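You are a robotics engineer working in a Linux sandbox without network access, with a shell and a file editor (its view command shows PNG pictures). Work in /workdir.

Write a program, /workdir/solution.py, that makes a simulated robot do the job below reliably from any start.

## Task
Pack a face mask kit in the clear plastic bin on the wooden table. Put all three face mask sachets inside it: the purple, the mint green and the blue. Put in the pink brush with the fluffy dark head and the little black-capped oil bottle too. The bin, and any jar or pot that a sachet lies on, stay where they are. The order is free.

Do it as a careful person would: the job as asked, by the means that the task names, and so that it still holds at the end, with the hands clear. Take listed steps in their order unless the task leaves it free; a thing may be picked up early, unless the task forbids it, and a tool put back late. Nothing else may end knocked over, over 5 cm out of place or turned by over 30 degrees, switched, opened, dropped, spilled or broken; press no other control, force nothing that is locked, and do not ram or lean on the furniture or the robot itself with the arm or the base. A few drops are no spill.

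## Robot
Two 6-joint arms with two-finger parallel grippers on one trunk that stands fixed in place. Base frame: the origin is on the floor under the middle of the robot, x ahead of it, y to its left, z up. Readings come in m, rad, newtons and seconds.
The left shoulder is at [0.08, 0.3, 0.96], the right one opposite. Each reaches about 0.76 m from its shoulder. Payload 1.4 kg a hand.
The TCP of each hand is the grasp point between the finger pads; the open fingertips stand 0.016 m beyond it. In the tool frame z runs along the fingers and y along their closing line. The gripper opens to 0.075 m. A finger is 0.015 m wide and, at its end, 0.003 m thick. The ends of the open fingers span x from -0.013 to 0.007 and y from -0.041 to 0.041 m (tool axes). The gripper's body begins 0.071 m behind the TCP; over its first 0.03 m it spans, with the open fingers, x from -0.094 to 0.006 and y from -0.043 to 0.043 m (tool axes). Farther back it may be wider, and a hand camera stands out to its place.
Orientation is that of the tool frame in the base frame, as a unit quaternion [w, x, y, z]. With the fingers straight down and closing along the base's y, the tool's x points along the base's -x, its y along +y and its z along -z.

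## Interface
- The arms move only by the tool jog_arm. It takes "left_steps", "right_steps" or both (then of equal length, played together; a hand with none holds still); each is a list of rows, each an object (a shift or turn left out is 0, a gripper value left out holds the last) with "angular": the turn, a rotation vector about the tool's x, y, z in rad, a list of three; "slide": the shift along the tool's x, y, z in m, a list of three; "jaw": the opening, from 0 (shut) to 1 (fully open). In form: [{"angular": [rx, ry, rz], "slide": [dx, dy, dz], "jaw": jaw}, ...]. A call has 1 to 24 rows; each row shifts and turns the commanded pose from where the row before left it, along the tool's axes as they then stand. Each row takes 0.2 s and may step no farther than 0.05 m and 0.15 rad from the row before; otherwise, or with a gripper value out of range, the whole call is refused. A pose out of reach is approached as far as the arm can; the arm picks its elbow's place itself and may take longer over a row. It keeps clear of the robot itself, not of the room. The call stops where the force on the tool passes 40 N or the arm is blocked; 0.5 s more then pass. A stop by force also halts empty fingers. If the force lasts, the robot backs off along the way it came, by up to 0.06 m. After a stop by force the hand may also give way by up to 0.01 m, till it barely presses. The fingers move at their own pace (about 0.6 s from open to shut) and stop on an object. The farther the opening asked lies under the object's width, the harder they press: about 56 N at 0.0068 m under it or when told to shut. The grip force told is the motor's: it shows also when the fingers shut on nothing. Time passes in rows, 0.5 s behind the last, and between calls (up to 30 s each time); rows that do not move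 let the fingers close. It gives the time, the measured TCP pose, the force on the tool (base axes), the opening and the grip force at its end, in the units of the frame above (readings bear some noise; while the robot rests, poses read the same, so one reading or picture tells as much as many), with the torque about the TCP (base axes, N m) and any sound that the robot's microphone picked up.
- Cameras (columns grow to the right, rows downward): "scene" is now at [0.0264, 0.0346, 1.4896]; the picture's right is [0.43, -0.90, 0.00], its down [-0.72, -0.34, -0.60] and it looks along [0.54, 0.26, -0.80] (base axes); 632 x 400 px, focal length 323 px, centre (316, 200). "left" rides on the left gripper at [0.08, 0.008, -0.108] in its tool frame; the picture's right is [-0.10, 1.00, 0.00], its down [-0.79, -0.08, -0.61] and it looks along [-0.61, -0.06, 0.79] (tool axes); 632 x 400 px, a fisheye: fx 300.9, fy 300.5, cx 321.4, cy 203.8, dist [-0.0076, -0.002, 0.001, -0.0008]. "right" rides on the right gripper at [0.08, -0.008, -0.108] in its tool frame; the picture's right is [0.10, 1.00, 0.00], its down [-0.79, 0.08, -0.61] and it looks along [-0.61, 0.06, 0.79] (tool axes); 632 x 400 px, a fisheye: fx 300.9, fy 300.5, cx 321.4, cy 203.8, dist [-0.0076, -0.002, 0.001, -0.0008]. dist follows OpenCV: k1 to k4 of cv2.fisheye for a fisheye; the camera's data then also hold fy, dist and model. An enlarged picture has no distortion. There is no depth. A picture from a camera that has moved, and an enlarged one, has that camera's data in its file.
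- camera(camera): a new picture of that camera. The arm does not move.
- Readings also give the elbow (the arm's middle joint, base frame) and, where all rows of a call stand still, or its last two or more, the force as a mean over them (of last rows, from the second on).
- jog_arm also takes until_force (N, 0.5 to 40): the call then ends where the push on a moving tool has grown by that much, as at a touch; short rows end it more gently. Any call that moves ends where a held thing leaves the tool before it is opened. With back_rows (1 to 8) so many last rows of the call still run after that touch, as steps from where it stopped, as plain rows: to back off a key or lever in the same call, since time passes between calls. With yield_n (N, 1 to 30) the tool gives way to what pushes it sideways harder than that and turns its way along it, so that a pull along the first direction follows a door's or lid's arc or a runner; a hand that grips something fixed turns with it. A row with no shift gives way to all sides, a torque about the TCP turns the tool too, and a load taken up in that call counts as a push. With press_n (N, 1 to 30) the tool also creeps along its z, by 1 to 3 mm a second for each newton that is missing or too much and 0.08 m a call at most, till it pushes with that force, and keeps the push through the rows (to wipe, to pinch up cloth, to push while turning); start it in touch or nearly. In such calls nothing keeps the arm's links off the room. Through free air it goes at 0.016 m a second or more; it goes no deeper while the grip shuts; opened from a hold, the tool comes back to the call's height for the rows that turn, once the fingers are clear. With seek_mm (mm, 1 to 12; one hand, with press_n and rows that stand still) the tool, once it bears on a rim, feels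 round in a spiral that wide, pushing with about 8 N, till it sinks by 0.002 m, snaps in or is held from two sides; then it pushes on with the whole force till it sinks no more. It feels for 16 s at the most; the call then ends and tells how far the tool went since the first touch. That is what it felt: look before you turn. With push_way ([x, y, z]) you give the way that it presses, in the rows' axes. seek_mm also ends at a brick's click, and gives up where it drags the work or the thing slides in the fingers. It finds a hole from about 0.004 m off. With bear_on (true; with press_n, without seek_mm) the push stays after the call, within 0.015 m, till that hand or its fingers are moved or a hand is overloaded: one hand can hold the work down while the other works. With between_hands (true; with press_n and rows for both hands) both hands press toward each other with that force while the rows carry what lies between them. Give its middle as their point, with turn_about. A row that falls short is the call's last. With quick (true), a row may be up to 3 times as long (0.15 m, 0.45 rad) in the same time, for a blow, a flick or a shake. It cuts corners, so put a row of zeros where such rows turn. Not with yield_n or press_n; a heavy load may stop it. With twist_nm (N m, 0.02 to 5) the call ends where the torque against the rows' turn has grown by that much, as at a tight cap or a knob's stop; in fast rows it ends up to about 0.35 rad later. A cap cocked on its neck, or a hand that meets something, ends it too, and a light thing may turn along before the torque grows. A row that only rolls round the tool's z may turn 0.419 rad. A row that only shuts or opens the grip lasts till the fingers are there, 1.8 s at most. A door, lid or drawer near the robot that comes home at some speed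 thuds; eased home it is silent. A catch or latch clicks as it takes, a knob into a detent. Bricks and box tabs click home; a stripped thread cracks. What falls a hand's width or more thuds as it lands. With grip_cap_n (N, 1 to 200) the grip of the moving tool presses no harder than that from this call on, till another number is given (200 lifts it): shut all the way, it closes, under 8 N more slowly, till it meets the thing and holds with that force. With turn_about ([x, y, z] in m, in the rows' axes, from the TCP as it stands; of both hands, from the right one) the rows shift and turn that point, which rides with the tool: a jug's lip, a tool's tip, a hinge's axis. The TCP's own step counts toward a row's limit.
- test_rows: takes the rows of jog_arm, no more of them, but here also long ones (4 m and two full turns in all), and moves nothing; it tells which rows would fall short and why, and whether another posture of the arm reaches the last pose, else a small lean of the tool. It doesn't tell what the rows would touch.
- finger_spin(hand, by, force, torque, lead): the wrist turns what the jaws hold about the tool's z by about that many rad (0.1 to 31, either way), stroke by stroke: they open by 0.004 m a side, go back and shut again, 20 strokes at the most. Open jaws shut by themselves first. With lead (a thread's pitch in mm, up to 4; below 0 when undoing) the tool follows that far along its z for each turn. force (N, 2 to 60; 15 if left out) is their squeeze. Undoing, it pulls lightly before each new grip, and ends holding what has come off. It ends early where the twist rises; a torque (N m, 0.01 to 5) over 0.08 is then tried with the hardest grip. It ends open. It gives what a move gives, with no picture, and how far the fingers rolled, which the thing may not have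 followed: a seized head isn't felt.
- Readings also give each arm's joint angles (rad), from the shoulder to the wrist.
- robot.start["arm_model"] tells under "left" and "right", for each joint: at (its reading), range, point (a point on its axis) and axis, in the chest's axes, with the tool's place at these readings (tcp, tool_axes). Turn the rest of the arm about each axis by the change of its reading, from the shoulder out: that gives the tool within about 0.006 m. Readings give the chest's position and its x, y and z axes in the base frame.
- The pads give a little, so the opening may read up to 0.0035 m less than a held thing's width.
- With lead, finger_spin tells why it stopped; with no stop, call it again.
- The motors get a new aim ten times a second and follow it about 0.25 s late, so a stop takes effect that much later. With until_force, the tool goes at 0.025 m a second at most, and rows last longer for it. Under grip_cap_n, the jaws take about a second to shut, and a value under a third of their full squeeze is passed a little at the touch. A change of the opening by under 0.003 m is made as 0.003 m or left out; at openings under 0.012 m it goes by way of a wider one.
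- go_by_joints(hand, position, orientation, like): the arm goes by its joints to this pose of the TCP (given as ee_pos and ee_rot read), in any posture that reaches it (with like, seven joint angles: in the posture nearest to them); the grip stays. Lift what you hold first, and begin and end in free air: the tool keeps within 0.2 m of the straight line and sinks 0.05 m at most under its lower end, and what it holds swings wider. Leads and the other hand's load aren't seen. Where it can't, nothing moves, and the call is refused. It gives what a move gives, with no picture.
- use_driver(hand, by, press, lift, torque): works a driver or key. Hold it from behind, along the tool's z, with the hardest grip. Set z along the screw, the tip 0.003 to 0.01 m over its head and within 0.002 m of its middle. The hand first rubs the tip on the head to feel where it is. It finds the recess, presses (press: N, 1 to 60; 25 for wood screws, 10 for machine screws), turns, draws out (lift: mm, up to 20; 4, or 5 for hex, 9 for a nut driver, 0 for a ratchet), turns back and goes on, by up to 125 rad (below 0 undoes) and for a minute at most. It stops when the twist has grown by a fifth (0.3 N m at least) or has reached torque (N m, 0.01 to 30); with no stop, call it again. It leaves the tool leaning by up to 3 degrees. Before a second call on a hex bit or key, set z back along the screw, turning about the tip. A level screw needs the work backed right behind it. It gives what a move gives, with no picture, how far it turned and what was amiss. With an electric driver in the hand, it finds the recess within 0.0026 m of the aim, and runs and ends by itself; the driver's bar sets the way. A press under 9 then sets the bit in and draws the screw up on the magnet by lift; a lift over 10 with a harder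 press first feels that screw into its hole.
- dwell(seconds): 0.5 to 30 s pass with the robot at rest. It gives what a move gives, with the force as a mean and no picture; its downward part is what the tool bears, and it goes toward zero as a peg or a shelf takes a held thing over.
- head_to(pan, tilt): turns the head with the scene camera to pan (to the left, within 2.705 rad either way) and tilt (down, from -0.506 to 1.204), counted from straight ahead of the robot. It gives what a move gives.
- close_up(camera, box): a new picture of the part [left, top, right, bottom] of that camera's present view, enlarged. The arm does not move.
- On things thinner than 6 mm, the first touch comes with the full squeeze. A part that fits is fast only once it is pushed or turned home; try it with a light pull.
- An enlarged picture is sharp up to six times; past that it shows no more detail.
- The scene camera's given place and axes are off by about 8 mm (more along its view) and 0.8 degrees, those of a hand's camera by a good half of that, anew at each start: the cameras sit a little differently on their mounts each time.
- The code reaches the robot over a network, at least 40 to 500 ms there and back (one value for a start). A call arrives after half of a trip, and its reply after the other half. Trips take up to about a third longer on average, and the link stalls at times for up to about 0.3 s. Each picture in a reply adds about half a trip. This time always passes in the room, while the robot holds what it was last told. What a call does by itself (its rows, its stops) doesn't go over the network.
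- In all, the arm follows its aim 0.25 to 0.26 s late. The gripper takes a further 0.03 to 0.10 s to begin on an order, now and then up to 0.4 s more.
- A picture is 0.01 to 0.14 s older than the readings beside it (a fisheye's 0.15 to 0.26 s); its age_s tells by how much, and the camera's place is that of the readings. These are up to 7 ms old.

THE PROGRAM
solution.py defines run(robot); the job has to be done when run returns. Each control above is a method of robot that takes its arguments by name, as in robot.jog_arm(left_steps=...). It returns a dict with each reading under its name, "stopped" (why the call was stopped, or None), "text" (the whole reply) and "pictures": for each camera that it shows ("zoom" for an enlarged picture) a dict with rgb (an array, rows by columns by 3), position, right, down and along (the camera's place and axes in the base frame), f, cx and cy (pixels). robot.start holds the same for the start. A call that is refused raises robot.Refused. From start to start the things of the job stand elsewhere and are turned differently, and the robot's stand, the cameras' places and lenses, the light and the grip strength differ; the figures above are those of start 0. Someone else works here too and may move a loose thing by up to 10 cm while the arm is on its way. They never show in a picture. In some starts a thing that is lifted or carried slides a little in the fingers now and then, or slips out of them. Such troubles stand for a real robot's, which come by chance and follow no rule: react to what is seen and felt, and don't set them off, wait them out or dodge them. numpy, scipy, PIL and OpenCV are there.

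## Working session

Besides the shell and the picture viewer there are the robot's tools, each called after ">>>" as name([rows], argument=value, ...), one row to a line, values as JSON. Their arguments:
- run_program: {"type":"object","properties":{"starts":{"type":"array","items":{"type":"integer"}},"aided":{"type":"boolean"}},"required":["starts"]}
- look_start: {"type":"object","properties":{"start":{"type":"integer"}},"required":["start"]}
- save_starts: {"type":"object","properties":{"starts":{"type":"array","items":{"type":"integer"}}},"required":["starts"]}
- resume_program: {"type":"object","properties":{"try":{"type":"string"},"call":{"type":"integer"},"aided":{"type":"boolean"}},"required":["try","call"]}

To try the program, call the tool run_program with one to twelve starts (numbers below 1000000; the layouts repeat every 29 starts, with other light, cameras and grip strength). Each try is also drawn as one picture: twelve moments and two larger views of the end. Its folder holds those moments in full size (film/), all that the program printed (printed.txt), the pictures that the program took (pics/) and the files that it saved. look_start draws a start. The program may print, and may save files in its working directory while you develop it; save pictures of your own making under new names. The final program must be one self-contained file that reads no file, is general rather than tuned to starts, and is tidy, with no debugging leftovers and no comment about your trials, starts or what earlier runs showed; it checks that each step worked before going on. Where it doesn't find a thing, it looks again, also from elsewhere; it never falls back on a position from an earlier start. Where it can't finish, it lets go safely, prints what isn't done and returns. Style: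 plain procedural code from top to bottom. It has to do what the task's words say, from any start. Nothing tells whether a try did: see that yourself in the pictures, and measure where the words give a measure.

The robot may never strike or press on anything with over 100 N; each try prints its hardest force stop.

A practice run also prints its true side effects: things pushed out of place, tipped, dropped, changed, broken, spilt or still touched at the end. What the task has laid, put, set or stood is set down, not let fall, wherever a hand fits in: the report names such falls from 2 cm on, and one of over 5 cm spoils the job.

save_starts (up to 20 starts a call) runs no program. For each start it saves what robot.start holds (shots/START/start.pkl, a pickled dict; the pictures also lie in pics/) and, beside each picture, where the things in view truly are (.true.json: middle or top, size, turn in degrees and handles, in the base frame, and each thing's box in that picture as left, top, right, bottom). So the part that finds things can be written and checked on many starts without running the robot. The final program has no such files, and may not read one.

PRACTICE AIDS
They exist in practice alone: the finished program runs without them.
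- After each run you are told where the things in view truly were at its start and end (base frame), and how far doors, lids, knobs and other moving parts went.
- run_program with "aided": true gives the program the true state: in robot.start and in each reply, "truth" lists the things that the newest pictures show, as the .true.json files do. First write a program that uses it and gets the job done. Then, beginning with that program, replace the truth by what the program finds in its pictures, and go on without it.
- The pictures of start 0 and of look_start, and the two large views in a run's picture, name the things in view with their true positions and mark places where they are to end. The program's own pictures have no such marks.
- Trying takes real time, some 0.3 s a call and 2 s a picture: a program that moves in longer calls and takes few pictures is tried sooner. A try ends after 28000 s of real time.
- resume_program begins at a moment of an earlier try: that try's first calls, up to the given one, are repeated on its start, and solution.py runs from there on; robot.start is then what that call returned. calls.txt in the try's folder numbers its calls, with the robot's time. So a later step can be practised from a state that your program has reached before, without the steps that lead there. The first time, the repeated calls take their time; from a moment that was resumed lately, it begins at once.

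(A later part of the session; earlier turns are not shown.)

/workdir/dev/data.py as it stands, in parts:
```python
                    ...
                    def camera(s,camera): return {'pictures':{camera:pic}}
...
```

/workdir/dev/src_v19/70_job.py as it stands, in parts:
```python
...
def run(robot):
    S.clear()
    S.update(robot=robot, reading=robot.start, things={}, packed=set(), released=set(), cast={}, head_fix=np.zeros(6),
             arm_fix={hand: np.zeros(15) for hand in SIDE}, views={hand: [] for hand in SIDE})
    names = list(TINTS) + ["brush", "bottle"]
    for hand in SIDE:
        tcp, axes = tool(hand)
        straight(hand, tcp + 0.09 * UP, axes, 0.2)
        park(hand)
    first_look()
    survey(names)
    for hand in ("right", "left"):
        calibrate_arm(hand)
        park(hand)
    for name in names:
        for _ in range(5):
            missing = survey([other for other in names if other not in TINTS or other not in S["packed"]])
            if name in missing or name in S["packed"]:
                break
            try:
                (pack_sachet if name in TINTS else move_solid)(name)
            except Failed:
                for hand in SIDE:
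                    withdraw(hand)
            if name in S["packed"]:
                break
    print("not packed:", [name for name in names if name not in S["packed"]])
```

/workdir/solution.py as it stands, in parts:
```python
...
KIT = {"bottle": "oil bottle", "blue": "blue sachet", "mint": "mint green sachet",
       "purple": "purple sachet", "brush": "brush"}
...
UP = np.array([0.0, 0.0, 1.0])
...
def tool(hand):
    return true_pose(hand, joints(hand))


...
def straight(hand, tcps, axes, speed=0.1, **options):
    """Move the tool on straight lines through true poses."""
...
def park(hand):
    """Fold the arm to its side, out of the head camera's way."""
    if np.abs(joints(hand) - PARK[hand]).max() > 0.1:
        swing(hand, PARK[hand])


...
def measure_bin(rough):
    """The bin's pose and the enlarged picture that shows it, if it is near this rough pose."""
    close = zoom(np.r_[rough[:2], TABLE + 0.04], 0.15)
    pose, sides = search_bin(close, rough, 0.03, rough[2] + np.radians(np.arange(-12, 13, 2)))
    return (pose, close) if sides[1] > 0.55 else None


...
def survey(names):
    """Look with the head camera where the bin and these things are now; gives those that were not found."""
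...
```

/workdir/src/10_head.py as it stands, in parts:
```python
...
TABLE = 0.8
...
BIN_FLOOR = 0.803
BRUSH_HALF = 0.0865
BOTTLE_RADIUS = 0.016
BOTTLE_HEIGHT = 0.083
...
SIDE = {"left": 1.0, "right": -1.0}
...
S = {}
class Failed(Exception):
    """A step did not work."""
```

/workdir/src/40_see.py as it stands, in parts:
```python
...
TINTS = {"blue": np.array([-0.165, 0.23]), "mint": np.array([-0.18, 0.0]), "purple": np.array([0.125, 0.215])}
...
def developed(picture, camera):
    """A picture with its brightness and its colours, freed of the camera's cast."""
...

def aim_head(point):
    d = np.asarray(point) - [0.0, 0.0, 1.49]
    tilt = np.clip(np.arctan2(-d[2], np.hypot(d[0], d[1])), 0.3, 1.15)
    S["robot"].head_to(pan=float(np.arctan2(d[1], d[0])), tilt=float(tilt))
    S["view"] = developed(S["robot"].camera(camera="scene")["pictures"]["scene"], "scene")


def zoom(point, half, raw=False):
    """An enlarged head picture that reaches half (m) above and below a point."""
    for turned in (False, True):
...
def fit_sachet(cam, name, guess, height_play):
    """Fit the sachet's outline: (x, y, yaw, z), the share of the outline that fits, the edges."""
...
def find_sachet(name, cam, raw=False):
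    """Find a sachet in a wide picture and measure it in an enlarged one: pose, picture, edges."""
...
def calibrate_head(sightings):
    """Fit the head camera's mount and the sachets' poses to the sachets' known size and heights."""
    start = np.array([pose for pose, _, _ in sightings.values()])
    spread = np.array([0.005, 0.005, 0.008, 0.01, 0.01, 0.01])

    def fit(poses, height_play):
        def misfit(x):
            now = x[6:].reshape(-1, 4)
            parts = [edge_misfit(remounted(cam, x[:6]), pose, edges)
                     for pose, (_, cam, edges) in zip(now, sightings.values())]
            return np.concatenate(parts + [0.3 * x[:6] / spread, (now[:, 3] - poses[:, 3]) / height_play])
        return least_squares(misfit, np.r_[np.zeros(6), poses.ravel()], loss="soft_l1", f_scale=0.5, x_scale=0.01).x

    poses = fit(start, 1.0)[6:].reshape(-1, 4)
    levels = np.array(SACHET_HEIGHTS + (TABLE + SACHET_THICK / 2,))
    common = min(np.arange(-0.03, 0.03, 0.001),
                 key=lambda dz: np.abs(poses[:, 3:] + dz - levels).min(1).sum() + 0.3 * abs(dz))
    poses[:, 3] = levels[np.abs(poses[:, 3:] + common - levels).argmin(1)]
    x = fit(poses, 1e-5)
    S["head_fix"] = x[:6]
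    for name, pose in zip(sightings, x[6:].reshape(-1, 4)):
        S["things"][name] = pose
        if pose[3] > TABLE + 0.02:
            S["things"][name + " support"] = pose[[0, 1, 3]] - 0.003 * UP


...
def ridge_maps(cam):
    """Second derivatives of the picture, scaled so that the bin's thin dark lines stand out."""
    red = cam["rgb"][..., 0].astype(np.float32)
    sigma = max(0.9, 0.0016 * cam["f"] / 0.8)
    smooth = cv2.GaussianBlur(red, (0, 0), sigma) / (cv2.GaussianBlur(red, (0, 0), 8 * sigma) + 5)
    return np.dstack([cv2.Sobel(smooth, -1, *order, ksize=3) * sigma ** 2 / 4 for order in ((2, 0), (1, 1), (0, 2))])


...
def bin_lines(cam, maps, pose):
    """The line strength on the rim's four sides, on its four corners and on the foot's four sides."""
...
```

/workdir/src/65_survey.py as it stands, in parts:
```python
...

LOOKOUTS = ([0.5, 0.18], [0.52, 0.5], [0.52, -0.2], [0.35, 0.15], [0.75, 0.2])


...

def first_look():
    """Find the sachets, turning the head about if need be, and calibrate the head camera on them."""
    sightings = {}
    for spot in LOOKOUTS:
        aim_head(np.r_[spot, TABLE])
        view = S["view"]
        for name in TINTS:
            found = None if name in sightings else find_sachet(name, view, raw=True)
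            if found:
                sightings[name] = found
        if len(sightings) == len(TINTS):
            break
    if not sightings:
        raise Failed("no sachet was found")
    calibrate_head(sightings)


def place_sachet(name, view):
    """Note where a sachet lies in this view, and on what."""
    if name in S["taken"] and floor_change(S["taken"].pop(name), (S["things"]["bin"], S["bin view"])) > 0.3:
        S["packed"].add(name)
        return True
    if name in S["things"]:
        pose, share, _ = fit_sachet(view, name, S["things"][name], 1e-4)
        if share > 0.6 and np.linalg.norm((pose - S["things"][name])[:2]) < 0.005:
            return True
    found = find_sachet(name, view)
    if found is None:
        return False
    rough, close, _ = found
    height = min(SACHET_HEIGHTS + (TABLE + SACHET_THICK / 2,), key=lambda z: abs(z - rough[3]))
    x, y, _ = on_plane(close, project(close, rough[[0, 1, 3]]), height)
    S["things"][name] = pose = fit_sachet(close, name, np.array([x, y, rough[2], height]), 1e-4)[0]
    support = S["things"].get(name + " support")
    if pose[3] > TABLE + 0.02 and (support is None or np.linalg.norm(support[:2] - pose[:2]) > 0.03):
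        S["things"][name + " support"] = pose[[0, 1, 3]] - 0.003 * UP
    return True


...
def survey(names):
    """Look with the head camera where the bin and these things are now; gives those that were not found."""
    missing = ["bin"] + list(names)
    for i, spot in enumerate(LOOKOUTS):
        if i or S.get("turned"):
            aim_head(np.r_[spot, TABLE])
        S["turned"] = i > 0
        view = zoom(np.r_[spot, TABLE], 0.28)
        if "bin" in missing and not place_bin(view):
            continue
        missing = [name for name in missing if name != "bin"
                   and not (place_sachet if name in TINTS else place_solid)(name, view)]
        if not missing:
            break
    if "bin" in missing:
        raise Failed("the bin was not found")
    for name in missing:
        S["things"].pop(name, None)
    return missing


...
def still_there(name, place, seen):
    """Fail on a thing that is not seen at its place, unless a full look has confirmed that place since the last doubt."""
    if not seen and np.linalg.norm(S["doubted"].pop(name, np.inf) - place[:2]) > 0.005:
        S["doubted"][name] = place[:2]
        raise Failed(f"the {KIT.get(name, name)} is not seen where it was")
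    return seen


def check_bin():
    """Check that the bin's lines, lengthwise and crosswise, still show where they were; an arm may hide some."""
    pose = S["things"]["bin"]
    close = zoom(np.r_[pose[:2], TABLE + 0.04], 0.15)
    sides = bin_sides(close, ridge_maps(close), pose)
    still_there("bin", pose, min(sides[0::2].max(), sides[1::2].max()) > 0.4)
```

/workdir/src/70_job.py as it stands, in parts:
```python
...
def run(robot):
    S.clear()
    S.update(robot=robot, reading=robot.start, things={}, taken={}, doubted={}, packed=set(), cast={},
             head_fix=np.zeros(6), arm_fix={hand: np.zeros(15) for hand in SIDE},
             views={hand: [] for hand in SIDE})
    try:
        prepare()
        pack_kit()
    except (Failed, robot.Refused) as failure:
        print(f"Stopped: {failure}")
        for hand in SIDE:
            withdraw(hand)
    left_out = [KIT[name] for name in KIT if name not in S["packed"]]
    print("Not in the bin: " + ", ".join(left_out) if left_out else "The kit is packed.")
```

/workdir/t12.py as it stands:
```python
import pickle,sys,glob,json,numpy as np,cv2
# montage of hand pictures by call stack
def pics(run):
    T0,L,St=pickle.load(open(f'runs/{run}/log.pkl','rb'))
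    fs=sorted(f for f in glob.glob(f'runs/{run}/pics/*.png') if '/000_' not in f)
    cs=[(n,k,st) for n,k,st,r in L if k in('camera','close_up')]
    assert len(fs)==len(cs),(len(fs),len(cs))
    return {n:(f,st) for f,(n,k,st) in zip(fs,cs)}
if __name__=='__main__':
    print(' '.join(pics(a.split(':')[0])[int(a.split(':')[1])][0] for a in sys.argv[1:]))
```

```bash
cd /workdir; python3 - <<'EOF'
s=open('src/40_see.py').read()
s=s.replace('''def aim_head(point):
    d = np.asarray(point) - [0.0, 0.0, 1.49]
    tilt = np.clip(np.arctan2(-d[2], np.hypot(d[0], d[1])), 0.3, 1.15)
    S["robot"].head_to(pan=float(np.arctan2(d[1], d[0])), tilt=float(tilt))
    S["view"] = developed(S["robot"].camera(camera="scene")["pictures"]["scene"], "scene")
''','''def aim_head(point):
    """Turn the head to a point, unless it looks there already, and keep its wide picture."""
    d = np.asarray(point) - [0.0, 0.0, 1.49]
    aim = float(np.arctan2(d[1], d[0])), float(np.clip(np.arctan2(-d[2], np.hypot(d[0], d[1])), 0.3, 1.15))
    if aim != S["head"]:
        S["head"] = aim
        S["robot"].head_to(pan=aim[0], tilt=aim[1])
        S["view"] = developed(S["robot"].camera(camera="scene")["pictures"]["scene"], "scene")
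''')
s=s.replace('''    start = np.array([pose for pose, _, _ in sightings.values()])
''','''    start = np.array([seen[0][0] for seen in sightings.values()])
''')
s=s.replace('''                     for pose, (_, cam, edges) in zip(now, sightings.values())]''','''                     for pose, seen in zip(now, sightings.values()) for _, cam, edges in seen]''')
open('src/40_see.py','w').write(s)

s=open('src/65_survey.py').read()
s=s.replace('''LOOKOUTS = ([0.5, 0.18], [0.52, 0.5], [0.52, -0.2], [0.35, 0.15], [0.75, 0.2])
''','''# Where the head looks in turn, from the middle of the work.
LOOKOUTS = np.array([[0.0, 0.0, 0.0], [0.0, -0.33, 0.0], [0.0, 0.33, 0.0], [-0.15, 0.0, 0.0], [0.25, 0.0, 0.0]])
''')
i=s.index('def first_look'); j=s.index('def place_sachet')
s=s[:i]+'''def first_look():
    """Find the sachets, turning the head about if need be, and calibrate the head camera on three views of them."""
    sightings = {}
    for spot in S["middle"] + LOOKOUTS:
        aim_head(spot)
        view = S["view"]
        for name in TINTS:
            found = None if name in sightings else find_sachet(name, view, raw=True)
            if found:
                sightings[name] = [found]
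        if len(sightings) == len(TINTS):
            break
    if not sightings:
        raise Failed("no sachet was found")
    S["middle"][1] = np.mean([seen[0][0][1] for seen in sightings.values()])
    for spot in S["middle"] + LOOKOUTS[1:3]:
        aim_head(spot)
        for name, seen in sightings.items():
            first = seen[0][0]
            close = zoom(first[[0, 1, 3]], 0.11, raw=True)
            pose, share, edges = fit_sachet(close, name, first, 0.1)
            if share > 0.6 and np.linalg.norm((pose - first)[:2]) < 0.03:
                seen.append((pose, close, edges))
    calibrate_head(sightings)


'''+s[j:]
s=s.replace('''    for i, spot in enumerate(LOOKOUTS):
        if i or S.get("turned"):
            aim_head(np.r_[spot, TABLE])
        S["turned"] = i > 0
        view = zoom(np.r_[spot, TABLE], 0.28)
''','''    for spot in S["middle"] + LOOKOUTS:
        aim_head(spot)
        view = zoom(spot, 0.28)
''')
i=s.index('def check_bin')
s=s[:i]+'''def check_bin():
    """Check that a corner and a side of the bin still show where they were; the arm may hide the others."""
    pose = S["things"]["bin"]
    aim_head(S["middle"])
    close = zoom(np.r_[pose[:2], TABLE + 0.04], 0.15)
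    rim, corners, foot = bin_lines(close, ridge_maps(close), pose)
    still_there("bin", pose, corners.max() > 0.6 and max(rim.max(), foot.max()) > 0.6)


'''
open('src/65_survey.py','w').write(s)
s=open('src/70_job.py').read()
s=s.replace('''             head_fix=np.zeros(6), arm_fix''','''             middle=np.array([0.51, 0.18, TABLE]), head=None, head_fix=np.zeros(6),
             arm_fix''').replace('''{hand: np.zeros(15) for hand in SIDE},
             views=''','''{hand: np.zeros(15) for hand in SIDE}, views=''')
open('src/70_job.py','w').write(s)
s=open('src/10_head.py').read()
s=s.replace('BRUSH_HALF = 0.0865\n','')
open('src/10_head.py','w').write(s)
EOF
grep -n "BRUSH_HALF\|bin_sides" src/*.py; tail -18 src/70_job.py; cat exp.sh; cat build.sh
```

```text
            for hand in SIDE:
                withdraw(hand)


def run(robot):
    S.clear()
    S.update(robot=robot, reading=robot.start, things={}, taken={}, doubted={}, packed=set(), cast={},
             middle=np.array([0.51, 0.18, TABLE]), head=None, head_fix=np.zeros(6),
             arm_fix={hand: np.zeros(15) for hand in SIDE}, views={hand: [] for hand in SIDE})
    try:
        prepare()
        pack_kit()
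    except (Failed, robot.Refused) as failure:
        print(f"Stopped: {failure}")
        for hand in SIDE:
            withdraw(hand)
    left_out = [KIT[name] for name in KIT if name not in S["packed"]]
    print("Not in the bin: " + ", ".join(left_out) if left_out else "The kit is packed.")
#!/bin/bash
# usage: exp.sh run_for_state experiment.py
cd /workdir; cat src/*.py > solution.py
python3 - "$1" >> solution.py <<'P'
import pickle,sys,numpy as np
St=pickle.load(open(f'runs/{sys.argv[1]}/log.pkl','rb'))[2]
np.set_printoptions(precision=8,floatmode='maxprec')
print('\nfrom numpy import array, float32\n_ST=',repr({k:St[k] for k in('arm_fix','head_fix','cast')}))
print('''
def restore(robot,things):
    S.clear()
    S.update(robot=robot, reading=robot.start, things=things, packed=set(), taken={}, doubted={}, views={h: [] for h in SIDE}, **_ST)
    S["reading"]=robot.dwell(seconds=0.5)
def report(hand,label=''):
    p,A=tool(hand)
    note(label,'tcp',p,'z',A[:,2],'x',A[:,0],'gap',gap_of(hand))
    for t in S["reading"].get('truth',[]):
        if ('sachet' in t['name'] or 'bin' in t['name']) and np.linalg.norm(np.array(t['centre'])-p)<0.14:
            note('     ',t['name'][-6:],t['centre'],t.get('corners',(t.get('yaw'),t.get('tilt'))),t.get('top_z'))
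''')
P
cat "$2" dev/wrap.py >> solution.py; python3 -m py_compile solution.py
#!/bin/bash
cd /workdir; cat src/*.py > solution.py
[ "$1" = final ] || cat dev/wrap.py >> solution.py
python3 -m py_compile solution.py && wc -l solution.py
```

```bash
cd /workdir; sed -i 's/views={h: \[\] for h in SIDE}, \*\*_ST)/views={h: [] for h in SIDE}, middle=np.array([0.51,0.18,TABLE]), head=None, **_ST)/' exp.sh
cat > dev/e30.py <<'EOF'

def prepare():
    for hand in SIDE:
        tcp, axes = tool(hand)
        straight(hand, tcp + 0.09 * UP, axes, 0.2)
        park(hand)
    first_look()
    survey(KIT)
    b=S["things"]["bin"]; out=[]
    for spot in S["middle"]+LOOKOUTS[1:3]:
        aim_head(spot); f=measure_bin(b); out.append(None if f is None else np.round((f[0]-b)*[1e3,1e3,57],1))
    T=[t for t in S["robot"].start["truth"] if 'bin' in t['name']]
    print('bin diffs',out,'vs truth',np.round((b[:2]-T[0]['centre'][:2])*1e3,1),'fix',np.round(S["head_fix"]*1e3,1))
def pack_kit(): pass
EOF
cat src/*.py dev/e30.py dev/wrap.py > solution.py; python3 -m py_compile solution.py
```

```text
(no output)
```

>>> run_program(starts=[8719,8990,8991,9017], aided=true)

```text
start 8719: the program ran to its end; ended at 42 s after 29 calls; force stops 0; side effects: none; picture: runs/026_start8719/film.png
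truly, at the start (base frame, m): face mask sachet middle [0.66, -0.281, 0.855], turned -90.0 degrees; clear organiser bin middle [0.576, -0.05, 0.837], turned -109.0 degrees; face mask sachet middle [0.76, 0.129, 0.897], turned -90.0 degrees; face mask sachet middle [0.58, 0.179, 0.855], turned -90.0 degrees; makeup brush middle [0.438, 0.226, 0.816], turned -175.0 degrees; oil dropper bottle middle [0.47, -0.251, 0.84], turned -90.0 degrees; lid middle [0.47, -0.251, 0.874], turned -90.0 degrees; lid middle [0.58, 0.179, 0.848], turned -90.0 degrees; face cream jar middle [0.58, 0.179, 0.825], turned -90.0 degrees; lid middle [0.66, -0.281, 0.848], turned -90.0 degrees; clay mask jar middle [0.66, -0.281, 0.825], turned -90.0 degrees; cotton bud pot middle [0.76, 0.129, 0.847], turned -90.0 degrees
truly, at the end (base frame, m): face mask sachet middle [0.66, -0.281, 0.855], turned -90.0 degrees; clear organiser bin middle [0.576, -0.05, 0.837], turned -109.0 degrees; face mask sachet middle [0.76, 0.129, 0.897], turned -90.0 degrees; face mask sachet middle [0.58, 0.179, 0.855], turned -90.0 degrees; makeup brush middle [0.438, 0.226, 0.816], turned -175.0 degrees; oil dropper bottle middle [0.47, -0.251, 0.84], turned -90.0 degrees; lid middle [0.47, -0.251, 0.874], turned -90.0 degrees; lid middle [0.66, -0.281, 0.848], turned -90.0 degrees; clay mask jar middle [0.66, -0.281, 0.825], turned -90.0 degrees
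bin diffs [array([ 0.1,  0.2, -0.2]), array([-0.1,  0.2, -0.1])] vs truth [-0.7  0. ] fix [  5.7 -10.2  -7.3   6.   -9.6  -2.2]
Not in the bin: blue sachet, oil bottle, mint green sachet, purple sachet, brush

start 8990: the program ran to its end; ended at 39 s after 29 calls; force stops 0; side effects: none; picture: runs/026_start8990/film.png
truly, at the start (base frame, m): face mask sachet middle [0.61, -0.019, 0.855], turned -90.0 degrees; clear organiser bin middle [0.47, 0.169, 0.837], turned -68.0 degrees; face mask sachet middle [0.71, 0.391, 0.897], turned -90.0 degrees; face mask sachet middle [0.53, 0.441, 0.855], turned -90.0 degrees; makeup brush middle [0.394, 0.561, 0.816], turned 80.0 degrees; oil dropper bottle middle [0.42, 0.011, 0.84], turned -90.0 degrees; face cream jar middle [0.53, 0.441, 0.825], turned -90.0 degrees; lid middle [0.42, 0.011, 0.874], turned -90.0 degrees; cotton bud pot middle [0.71, 0.391, 0.847], turned -90.0 degrees; clay mask jar middle [0.61, -0.019, 0.825], turned -90.0 degrees
truly, at the end (base frame, m): face mask sachet middle [0.61, -0.019, 0.855], turned -90.0 degrees; clear organiser bin middle [0.47, 0.169, 0.837], turned -68.0 degrees; face mask sachet middle [0.71, 0.391, 0.897], turned -90.0 degrees; face mask sachet middle [0.53, 0.441, 0.855], turned -90.0 degrees; makeup brush middle [0.394, 0.561, 0.816], turned 80.0 degrees; oil dropper bottle middle [0.42, 0.011, 0.84], turned -90.0 degrees
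bin diffs [array([-0. , -0.2, -0.1]), array([-0.1,  0.1, -0.1])] vs truth [1.  0.8] fix [ 4.8 -3.  -9.  -5.3 -0.4 -4.7]
Not in the bin: blue sachet, oil bottle, mint green sachet, purple sachet, brush

start 8991: the program ran to its end; ended at 34 s after 29 calls; force stops 0; side effects: none; picture: runs/026_start8991/film.png
truly, at the start (base frame, m): face mask sachet middle [0.61, -0.039, 0.855], turned -90.0 degrees; clear organiser bin middle [0.627, 0.15, 0.837], turned -3.0 degrees; face mask sachet middle [0.71, 0.371, 0.897], turned -90.0 degrees; face mask sachet middle [0.53, 0.421, 0.855], turned -90.0 degrees; makeup brush middle [0.408, 0.496, 0.816], turned -60.0 degrees; oil dropper bottle middle [0.42, -0.009, 0.84], turned -90.0 degrees; face cream jar middle [0.53, 0.421, 0.825], turned -90.0 degrees; lid middle [0.42, -0.009, 0.874], turned -90.0 degrees; cotton bud pot middle [0.71, 0.371, 0.847], turned -90.0 degrees; clay mask jar middle [0.61, -0.039, 0.825], turned -90.0 degrees
truly, at the end (base frame, m): face mask sachet middle [0.61, -0.039, 0.855], turned -90.0 degrees; clear organiser bin middle [0.627, 0.15, 0.837], turned -3.0 degrees; face mask sachet middle [0.71, 0.371, 0.897], turned -90.0 degrees; face mask sachet middle [0.53, 0.421, 0.855], turned -90.0 degrees; makeup brush middle [0.408, 0.496, 0.816], turned -60.0 degrees; oil dropper bottle middle [0.42, -0.009, 0.84], turned -90.0 degrees
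bin diffs [array([0. , 0.1, 0.1]), array([ 0.1, -0.3,  0.1])] vs truth [-2.3 -1.6] fix [ 0.9  5.8 -0.5  0.6 -8.4 -0.7]
Not in the bin: blue sachet, oil bottle, mint green sachet, purple sachet, brush

start 9017: the program ran to its end; ended at 32 s after 29 calls; force stops 0; side effects: none; picture: runs/026_start9017/film.png
truly, at the start (base frame, m): face mask sachet middle [0.61, -0.041, 0.855], turned -90.0 degrees; clear organiser bin middle [0.589, 0.153, 0.837], turned 156.0 degrees; face mask sachet middle [0.71, 0.369, 0.897], turned -90.0 degrees; face mask sachet middle [0.53, 0.419, 0.855], turned -90.0 degrees; makeup brush middle [0.381, 0.484, 0.815], turned -155.0 degrees; oil dropper bottle middle [0.42, -0.011, 0.84], turned -90.0 degrees; face cream jar middle [0.53, 0.419, 0.825], turned -90.0 degrees; lid middle [0.42, -0.011, 0.874], turned -90.0 degrees; cotton bud pot middle [0.71, 0.369, 0.847], turned -90.0 degrees; clay mask jar middle [0.61, -0.041, 0.825], turned -90.0 degrees
truly, at the end (base frame, m): face mask sachet middle [0.61, -0.041, 0.855], turned -90.0 degrees; clear organiser bin middle [0.589, 0.153, 0.837], turned 156.0 degrees; face mask sachet middle [0.71, 0.369, 0.897], turned -90.0 degrees; face mask sachet middle [0.53, 0.419, 0.855], turned -90.0 degrees; makeup brush middle [0.381, 0.484, 0.815], turned -155.0 degrees; oil dropper bottle middle [0.42, -0.011, 0.84], turned -90.0 degrees
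bin diffs [array([-0.1, -0.1, -0.1]), array([-0.2,  0. ,  0. ])] vs truth [-1.7 -2.2] fix [-0.9 -5.1  1.6 -4.2  1.2  5.9]
Not in the bin: blue sachet, oil bottle, mint green sachet, purple sachet, brush
```

```bash
cd /workdir; ./build.sh
```

```text
1561 solution.py
```

>>> run_program(starts=[9280,9281,9287,9292,9293,9294,9295,9296,9299,9306,9307,9308])

```text
start 9280: the program ran to its end; ended at 417 s after 210 calls; force stops 0; side effects: none; picture: runs/027_start9280/film.png
truly, at the start (base frame, m): face mask sachet middle [0.61, -0.019, 0.855], turned -90.0 degrees; clear organiser bin middle [0.47, 0.169, 0.837], turned -68.0 degrees; face mask sachet middle [0.71, 0.391, 0.897], turned -90.0 degrees; face mask sachet middle [0.53, 0.441, 0.855], turned -90.0 degrees; makeup brush middle [0.394, 0.561, 0.816], turned 80.0 degrees; oil dropper bottle middle [0.42, 0.011, 0.84], turned -90.0 degrees; face cream jar middle [0.53, 0.441, 0.825], turned -90.0 degrees; lid middle [0.42, 0.011, 0.874], turned -90.0 degrees; cotton bud pot middle [0.71, 0.391, 0.847], turned -90.0 degrees; clay mask jar middle [0.61, -0.019, 0.825], turned -90.0 degrees
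truly, at the end (base frame, m): face mask sachet middle [0.481, 0.173, 0.816]; clear organiser bin middle [0.47, 0.169, 0.837], turned -68.0 degrees; face mask sachet middle [0.48, 0.173, 0.812]; face mask sachet middle [0.479, 0.173, 0.806]; makeup brush middle [0.472, 0.164, 0.836], turned 42.0 degrees; oil dropper bottle middle [0.378, 0.179, 0.845], turned -98.0 degrees
truly, parts that move: dial turns from 0 (shut) to 355 (open) degrees: 0 at the start, 0 to 0 on the way, 0 at the end
The kit is packed.

start 9281: the program ran to its end; ended at 430 s after 211 calls; force stops 0; side effects: none; picture: runs/027_start9281/film.png
truly, at the start (base frame, m): face mask sachet middle [0.61, -0.039, 0.855], turned -90.0 degrees; clear organiser bin middle [0.627, 0.15, 0.837], turned -3.0 degrees; face mask sachet middle [0.71, 0.371, 0.897], turned -90.0 degrees; face mask sachet middle [0.53, 0.421, 0.855], turned -90.0 degrees; makeup brush middle [0.408, 0.496, 0.816], turned -60.0 degrees; oil dropper bottle middle [0.42, -0.009, 0.84], turned -90.0 degrees; lid middle [0.53, 0.421, 0.848], turned -90.0 degrees; face cream jar middle [0.53, 0.421, 0.825], turned -90.0 degrees; lid middle [0.42, -0.009, 0.874], turned -90.0 degrees; cotton bud pot middle [0.71, 0.371, 0.847], turned -90.0 degrees; clay mask jar middle [0.61, -0.039, 0.825], turned -90.0 degrees
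truly, at the end (base frame, m): face mask sachet middle [0.627, 0.161, 0.816]; clear organiser bin middle [0.627, 0.15, 0.837], turned -3.0 degrees; face mask sachet middle [0.628, 0.161, 0.812]; face mask sachet middle [0.627, 0.141, 0.806]; makeup brush middle [0.635, 0.155, 0.832], turned -118.0 degrees; oil dropper bottle middle [0.664, 0.067, 0.847], turned -110.0 degrees
The kit is packed.

start 9287: the program ran to its end; ended at 486 s after 247 calls; force stops 0; side effects: none; picture: runs/027_start9287/film.png
truly, at the start (base frame, m): face mask sachet middle [0.56, -0.033, 0.855], turned -90.0 degrees; clear organiser bin middle [0.385, 0.154, 0.837], turned -75.0 degrees; face mask sachet middle [0.66, 0.377, 0.897], turned -90.0 degrees; face mask sachet middle [0.48, 0.427, 0.855], turned -90.0 degrees; makeup brush middle [0.362, 0.464, 0.816], turned -85.0 degrees; oil dropper bottle middle [0.37, -0.003, 0.84], turned -90.0 degrees; cotton bud pot middle [0.66, 0.377, 0.847], turned -90.0 degrees; lid middle [0.37, -0.003, 0.874], turned -90.0 degrees; clay mask jar middle [0.56, -0.033, 0.825], turned -90.0 degrees
truly, at the end (base frame, m): face mask sachet middle [0.395, 0.157, 0.817]; clear organiser bin middle [0.385, 0.154, 0.837], turned -75.0 degrees; face mask sachet middle [0.394, 0.158, 0.812]; face mask sachet middle [0.394, 0.156, 0.806]; makeup brush middle [0.387, 0.152, 0.835], turned 48.0 degrees; oil dropper bottle middle [0.295, 0.175, 0.844], turned -14.0 degrees; lid middle [0.48, 0.427, 0.848], turned -90.0 degrees; face cream jar middle [0.48, 0.427, 0.825], turned -90.0 degrees
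The kit is packed.

start 9292: the program ran to its end; ended at 482 s after 215 calls; force stops 0; side effects: none; picture: runs/027_start9292/film.png
truly, at the start (base frame, m): face mask sachet middle [0.555, -0.23, 0.855], turned -90.0 degrees; clear organiser bin middle [0.503, 0.049, 0.837], turned 0.0 degrees; face mask sachet middle [0.655, 0.18, 0.897], turned -90.0 degrees; face mask sachet middle [0.475, 0.23, 0.855], turned -90.0 degrees; makeup brush middle [0.403, 0.32, 0.816], turned -5.0 degrees; oil dropper bottle middle [0.365, -0.2, 0.84], turned -90.0 degrees; lid middle [0.365, -0.2, 0.874], turned -90.0 degrees; lid middle [0.475, 0.23, 0.848], turned -90.0 degrees; face cream jar middle [0.475, 0.23, 0.825], turned -90.0 degrees; lid middle [0.555, -0.23, 0.848], turned -90.0 degrees; clay mask jar middle [0.555, -0.23, 0.825], turned -90.0 degrees; cotton bud pot middle [0.655, 0.18, 0.848], turned -90.0 degrees
truly, at the end (base frame, m): face mask sachet middle [0.503, 0.06, 0.816]; clear organiser bin middle [0.503, 0.049, 0.837], turned 0.0 degrees; face mask sachet middle [0.503, 0.06, 0.811]; face mask sachet middle [0.504, 0.041, 0.806]; makeup brush middle [0.495, 0.075, 0.823], turned -126.0 degrees; oil dropper bottle middle [0.547, -0.032, 0.847], turned -14.0 degrees; lid middle [0.554, -0.23, 0.848], turned -90.0 degrees; clay mask jar middle [0.554, -0.23, 0.825], turned -90.0 degrees
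The kit is packed.

start 9293: the program ran to its end; ended at 464 s after 215 calls; force stops 0; side effects: none; picture: runs/027_start9293/film.png
truly, at the start (base frame, m): face mask sachet middle [0.61, -0.019, 0.855], turned -90.0 degrees; clear organiser bin middle [0.599, 0.183, 0.837], turned -21.0 degrees; face mask sachet middle [0.71, 0.391, 0.897], turned -90.0 degrees; face mask sachet middle [0.53, 0.441, 0.855], turned -90.0 degrees; makeup brush middle [0.402, 0.369, 0.816], turned -50.0 degrees; oil dropper bottle middle [0.42, 0.011, 0.84], turned -90.0 degrees; face cream jar middle [0.53, 0.441, 0.825], turned -90.0 degrees; lid middle [0.42, 0.011, 0.874], turned -90.0 degrees; cotton bud pot middle [0.71, 0.391, 0.847], turned -90.0 degrees; clay mask jar middle [0.61, -0.019, 0.825], turned -90.0 degrees
truly, at the end (base frame, m): face mask sachet middle [0.604, 0.194, 0.817]; clear organiser bin middle [0.599, 0.184, 0.837], turned -21.0 degrees; face mask sachet middle [0.602, 0.194, 0.813]; face mask sachet middle [0.596, 0.174, 0.806]; makeup brush middle [0.621, 0.173, 0.838], turned 78.0 degrees; oil dropper bottle middle [0.533, 0.122, 0.846], turned -50.0 degrees; dial middle [0.0, -0.62, 0.868], turned to 0.0 degrees (shut 0.0, open 355.0); kitchen timer middle [0.0, -0.62, 0.837], turned -170.0 degrees
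truly, parts that move: dial turns from 0 (shut) to 355 (open) degrees: 0 at the start, 0 to 0 on the way, 0 at the end
The kit is packed.

start 9294: the program ran to its end; ended at 481 s after 201 calls; force stops 0; side effects: none; picture: runs/027_start9294/film.png
truly, at the start (base frame, m): face mask sachet middle [0.61, -0.016, 0.855], turned -90.0 degrees; clear organiser bin middle [0.61, 0.202, 0.837], turned 172.0 degrees; face mask sachet middle [0.71, 0.394, 0.897], turned -90.0 degrees; face mask sachet middle [0.53, 0.444, 0.855], turned -90.0 degrees; makeup brush middle [0.36, 0.553, 0.816], turned -82.0 degrees; oil dropper bottle middle [0.42, 0.014, 0.84], turned -90.0 degrees; lid middle [0.53, 0.444, 0.848], turned -90.0 degrees; face cream jar middle [0.53, 0.444, 0.825], turned -90.0 degrees; lid middle [0.42, 0.014, 0.874], turned -90.0 degrees; cotton bud pot middle [0.71, 0.394, 0.847], turned -90.0 degrees; clay mask jar middle [0.61, -0.016, 0.825], turned -90.0 degrees
truly, at the end (base frame, m): face mask sachet middle [0.611, 0.213, 0.816]; clear organiser bin middle [0.61, 0.202, 0.837], turned 172.0 degrees; face mask sachet middle [0.611, 0.213, 0.812]; makeup brush middle [0.623, 0.215, 0.832], turned -119.0 degrees; oil dropper bottle middle [0.642, 0.115, 0.844], turned -91.0 degrees
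The kit is packed.

start 9295: the program ran to its end; ended at 400 s after 209 calls; force stops 0; side effects: none; picture: runs/027_start9295/film.png
truly, at the start (base frame, m): face mask sachet middle [0.61, -0.054, 0.855], turned -90.0 degrees; clear organiser bin middle [0.529, 0.195, 0.837], turned 171.0 degrees; face mask sachet middle [0.71, 0.356, 0.897], turned -90.0 degrees; face mask sachet middle [0.53, 0.406, 0.855], turned -90.0 degrees; makeup brush middle [0.45, 0.526, 0.816], turned -2.0 degrees; oil dropper bottle middle [0.42, -0.024, 0.84], turned -90.0 degrees; face cream jar middle [0.53, 0.406, 0.825], turned -90.0 degrees; lid middle [0.42, -0.024, 0.874], turned -90.0 degrees; cotton bud pot middle [0.71, 0.356, 0.847], turned -90.0 degrees; clay mask jar middle [0.61, -0.054, 0.825], turned -90.0 degrees
truly, at the end (base frame, m): face mask sachet middle [0.526, 0.203, 0.82]; clear organiser bin middle [0.529, 0.195, 0.837], turned 171.0 degrees; face mask sachet middle [0.529, 0.206, 0.82]; face mask sachet middle [0.528, 0.203, 0.82]; makeup brush middle [0.53, 0.227, 0.834], turned 33.0 degrees; oil dropper bottle middle [0.477, 0.124, 0.843], turned -176.0 degrees
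The kit is packed.

start 9296: the program ran to its end; ended at 430 s after 210 calls; force stops 0; side effects: none; picture: runs/027_start9296/film.png
truly, at the start (base frame, m): face mask sachet middle [0.61, -0.102, 0.855], turned -90.0 degrees; clear organiser bin middle [0.389, 0.075, 0.837], turned -178.0 degrees; face mask sachet middle [0.71, 0.308, 0.897], turned -90.0 degrees; face mask sachet middle [0.53, 0.358, 0.855], turned -90.0 degrees; makeup brush middle [0.363, 0.333, 0.816], turned -82.0 degrees; oil dropper bottle middle [0.42, -0.072, 0.84], turned -90.0 degrees; face cream jar middle [0.53, 0.358, 0.825], turned -90.0 degrees; lid middle [0.42, -0.072, 0.874], turned -90.0 degrees; lid middle [0.61, -0.102, 0.848], turned -90.0 degrees; clay mask jar middle [0.61, -0.102, 0.825], turned -90.0 degrees; cotton bud pot middle [0.71, 0.308, 0.847], turned -90.0 degrees
truly, at the end (base frame, m): face mask sachet middle [0.389, 0.086, 0.816]; clear organiser bin middle [0.389, 0.075, 0.837], turned -178.0 degrees; face mask sachet middle [0.389, 0.086, 0.812]; face mask sachet middle [0.389, 0.066, 0.806]; makeup brush middle [0.402, 0.094, 0.828], turned -57.0 degrees; oil dropper bottle middle [0.351, -0.008, 0.847], turned -73.0 degrees
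The kit is packed.

start 9299: the program ran to its end; ended at 470 s after 234 calls; force stops 0; side effects: none; picture: runs/027_start9299/film.png
truly, at the start (base frame, m): face mask sachet middle [0.66, -0.281, 0.855], turned -90.0 degrees; clear organiser bin middle [0.576, -0.05, 0.837], turned -109.0 degrees; face mask sachet middle [0.76, 0.129, 0.897], turned -90.0 degrees; face mask sachet middle [0.58, 0.179, 0.855], turned -90.0 degrees; makeup brush middle [0.438, 0.226, 0.816], turned -175.0 degrees; oil dropper bottle middle [0.47, -0.251, 0.84], turned -90.0 degrees; lid middle [0.47, -0.251, 0.874], turned -90.0 degrees; lid middle [0.58, 0.179, 0.848], turned -90.0 degrees; face cream jar middle [0.58, 0.179, 0.825], turned -90.0 degrees; lid middle [0.66, -0.281, 0.848], turned -90.0 degrees; clay mask jar middle [0.66, -0.281, 0.825], turned -90.0 degrees; cotton bud pot middle [0.76, 0.129, 0.847], turned -90.0 degrees
truly, at the end (base frame, m): face mask sachet middle [0.587, -0.054, 0.816]; clear organiser bin middle [0.576, -0.05, 0.837], turned -109.0 degrees; face mask sachet middle [0.586, -0.053, 0.812]; face mask sachet middle [0.585, -0.052, 0.806]; makeup brush middle [0.579, -0.027, 0.834], turned 171.0 degrees; oil dropper bottle middle [0.485, -0.065, 0.844], turned -82.0 degrees; lid middle [0.657, -0.281, 0.848], turned -89.0 degrees; clay mask jar middle [0.657, -0.281, 0.825], turned -89.0 degrees
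brush: the brush is not seen where it was
The kit is packed.

start 9306: the program ran to its end; ended at 451 s after 222 calls; force stops 0; side effects: none; picture: runs/027_start9306/film.png
truly, at the start (base frame, m): face mask sachet middle [0.61, 0.042, 0.855], turned -90.0 degrees; clear organiser bin middle [0.554, 0.319, 0.837], turned -5.0 degrees; face mask sachet middle [0.71, 0.452, 0.897], turned -90.0 degrees; face mask sachet middle [0.53, 0.502, 0.855], turned -90.0 degrees; makeup brush middle [0.414, 0.465, 0.816], turned 84.0 degrees; oil dropper bottle middle [0.42, 0.072, 0.84], turned -90.0 degrees; lid middle [0.42, 0.072, 0.874], turned -90.0 degrees; face cream jar middle [0.53, 0.502, 0.825], turned -90.0 degrees; clay mask jar middle [0.61, 0.042, 0.825], turned -90.0 degrees; cotton bud pot middle [0.71, 0.452, 0.847], turned -90.0 degrees
truly, at the end (base frame, m): face mask sachet middle [0.555, 0.33, 0.816]; clear organiser bin middle [0.554, 0.319, 0.837], turned -4.0 degrees; face mask sachet middle [0.555, 0.329, 0.812]; face mask sachet middle [0.554, 0.309, 0.806]; makeup brush middle [0.56, 0.342, 0.824], turned -56.0 degrees; oil dropper bottle middle [0.508, 0.241, 0.847], turned -63.0 degrees; lid middle [0.53, 0.502, 0.848], turned -90.0 degrees
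truly, parts that move: dial turns from 0 (shut) to 355 (open) degrees: 0 at the start, 0 to 0 on the way, 0 at the end
oil bottle: the oil bottle is not seen where it was
The kit is packed.

start 9307: the program ran to its end; ended at 459 s after 214 calls; force stops 0; side effects: face mask sachet was let fall 3 cm into its place; face mask sachet was let fall 2 cm into its place; picture: runs/027_start9307/film.png
truly, at the start (base frame, m): face mask sachet middle [0.61, -0.041, 0.855], turned -90.0 degrees; clear organiser bin middle [0.589, 0.153, 0.837], turned 156.0 degrees; face mask sachet middle [0.71, 0.369, 0.897], turned -90.0 degrees; face mask sachet middle [0.53, 0.419, 0.855], turned -90.0 degrees; makeup brush middle [0.381, 0.484, 0.815], turned -155.0 degrees; oil dropper bottle middle [0.42, -0.011, 0.84], turned -90.0 degrees; face cream jar middle [0.53, 0.419, 0.825], turned -90.0 degrees; lid middle [0.42, -0.011, 0.874], turned -90.0 degrees; cotton bud pot middle [0.71, 0.369, 0.847], turned -90.0 degrees; clay mask jar middle [0.61, -0.041, 0.825], turned -90.0 degrees
truly, at the end (base frame, m): face mask sachet middle [0.593, 0.162, 0.816]; clear organiser bin middle [0.589, 0.151, 0.837], turned 156.0 degrees; face mask sachet middle [0.594, 0.162, 0.812]; face mask sachet middle [0.586, 0.143, 0.806]; makeup brush middle [0.595, 0.172, 0.823], turned -156.0 degrees; oil dropper bottle middle [0.595, 0.06, 0.847], turned -58.0 degrees
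The kit is packed.

start 9308: the program ran to its end; ended at 402 s after 208 calls; force stops 0; side effects: face mask sachet was let fall 2 cm into its place; picture: runs/027_start9308/film.png
truly, at the start (base frame, m): face mask sachet middle [0.61, -0.006, 0.855], turned -90.0 degrees; clear organiser bin middle [0.4, 0.237, 0.837], turned 151.0 degrees; face mask sachet middle [0.71, 0.404, 0.897], turned -90.0 degrees; face mask sachet middle [0.53, 0.454, 0.855], turned -90.0 degrees; makeup brush middle [0.381, 0.592, 0.816], turned 18.0 degrees; oil dropper bottle middle [0.42, 0.024, 0.84], turned -90.0 degrees; face cream jar middle [0.53, 0.454, 0.825], turned -90.0 degrees; lid middle [0.42, 0.024, 0.874], turned -90.0 degrees; cotton bud pot middle [0.71, 0.404, 0.847], turned -90.0 degrees; clay mask jar middle [0.61, -0.006, 0.825], turned -90.0 degrees
truly, at the end (base frame, m): face mask sachet middle [0.408, 0.248, 0.817]; clear organiser bin middle [0.4, 0.237, 0.837], turned 151.0 degrees; face mask sachet middle [0.409, 0.248, 0.812]; face mask sachet middle [0.404, 0.246, 0.806]; makeup brush middle [0.403, 0.251, 0.833], turned -74.0 degrees; oil dropper bottle middle [0.323, 0.185, 0.845], turned -42.0 degrees
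The kit is packed.
```

```bash
cd /workdir; cat > fin.py <<'EOF'
import sys,glob,os,cv2,numpy as np
from t12 import pics
ims=[]
for r in sorted(glob.glob(f'runs/{sys.argv[1]}_start*')):
    run=os.path.basename(r); P=pics(run)
    n=max(k for k in P if 'measure_bin' in P[k][1] and 'zoom' in P[k][0])
    im=cv2.imread(P[n][0]); im=np.clip(im*min(2.5,190/np.percentile(im,95)),0,255).astype(np.uint8)
    im=cv2.resize(im,(632,400))[:,116:516].copy(); cv2.putText(im,f'{run[9:]} L{int(run[9:])%29}',(4,16),0,0.55,(0,255,255),2); ims.append(im)
while len(ims)%4: ims.append(ims[0]*0)
cv2.imwrite('m.png',np.vstack([np.hstack(ims[i:i+4]) for i in range(0,len(ims),4)]))
EOF
python3 fin.py 027; grep -h FAILED runs/027_*/log.txt
```

```text
#190 FAILED the brush is not seen where it was in g>take_solid>g>still_there
#104 FAILED the oil bottle is not seen where it was in g>take_solid>g>still_there
```

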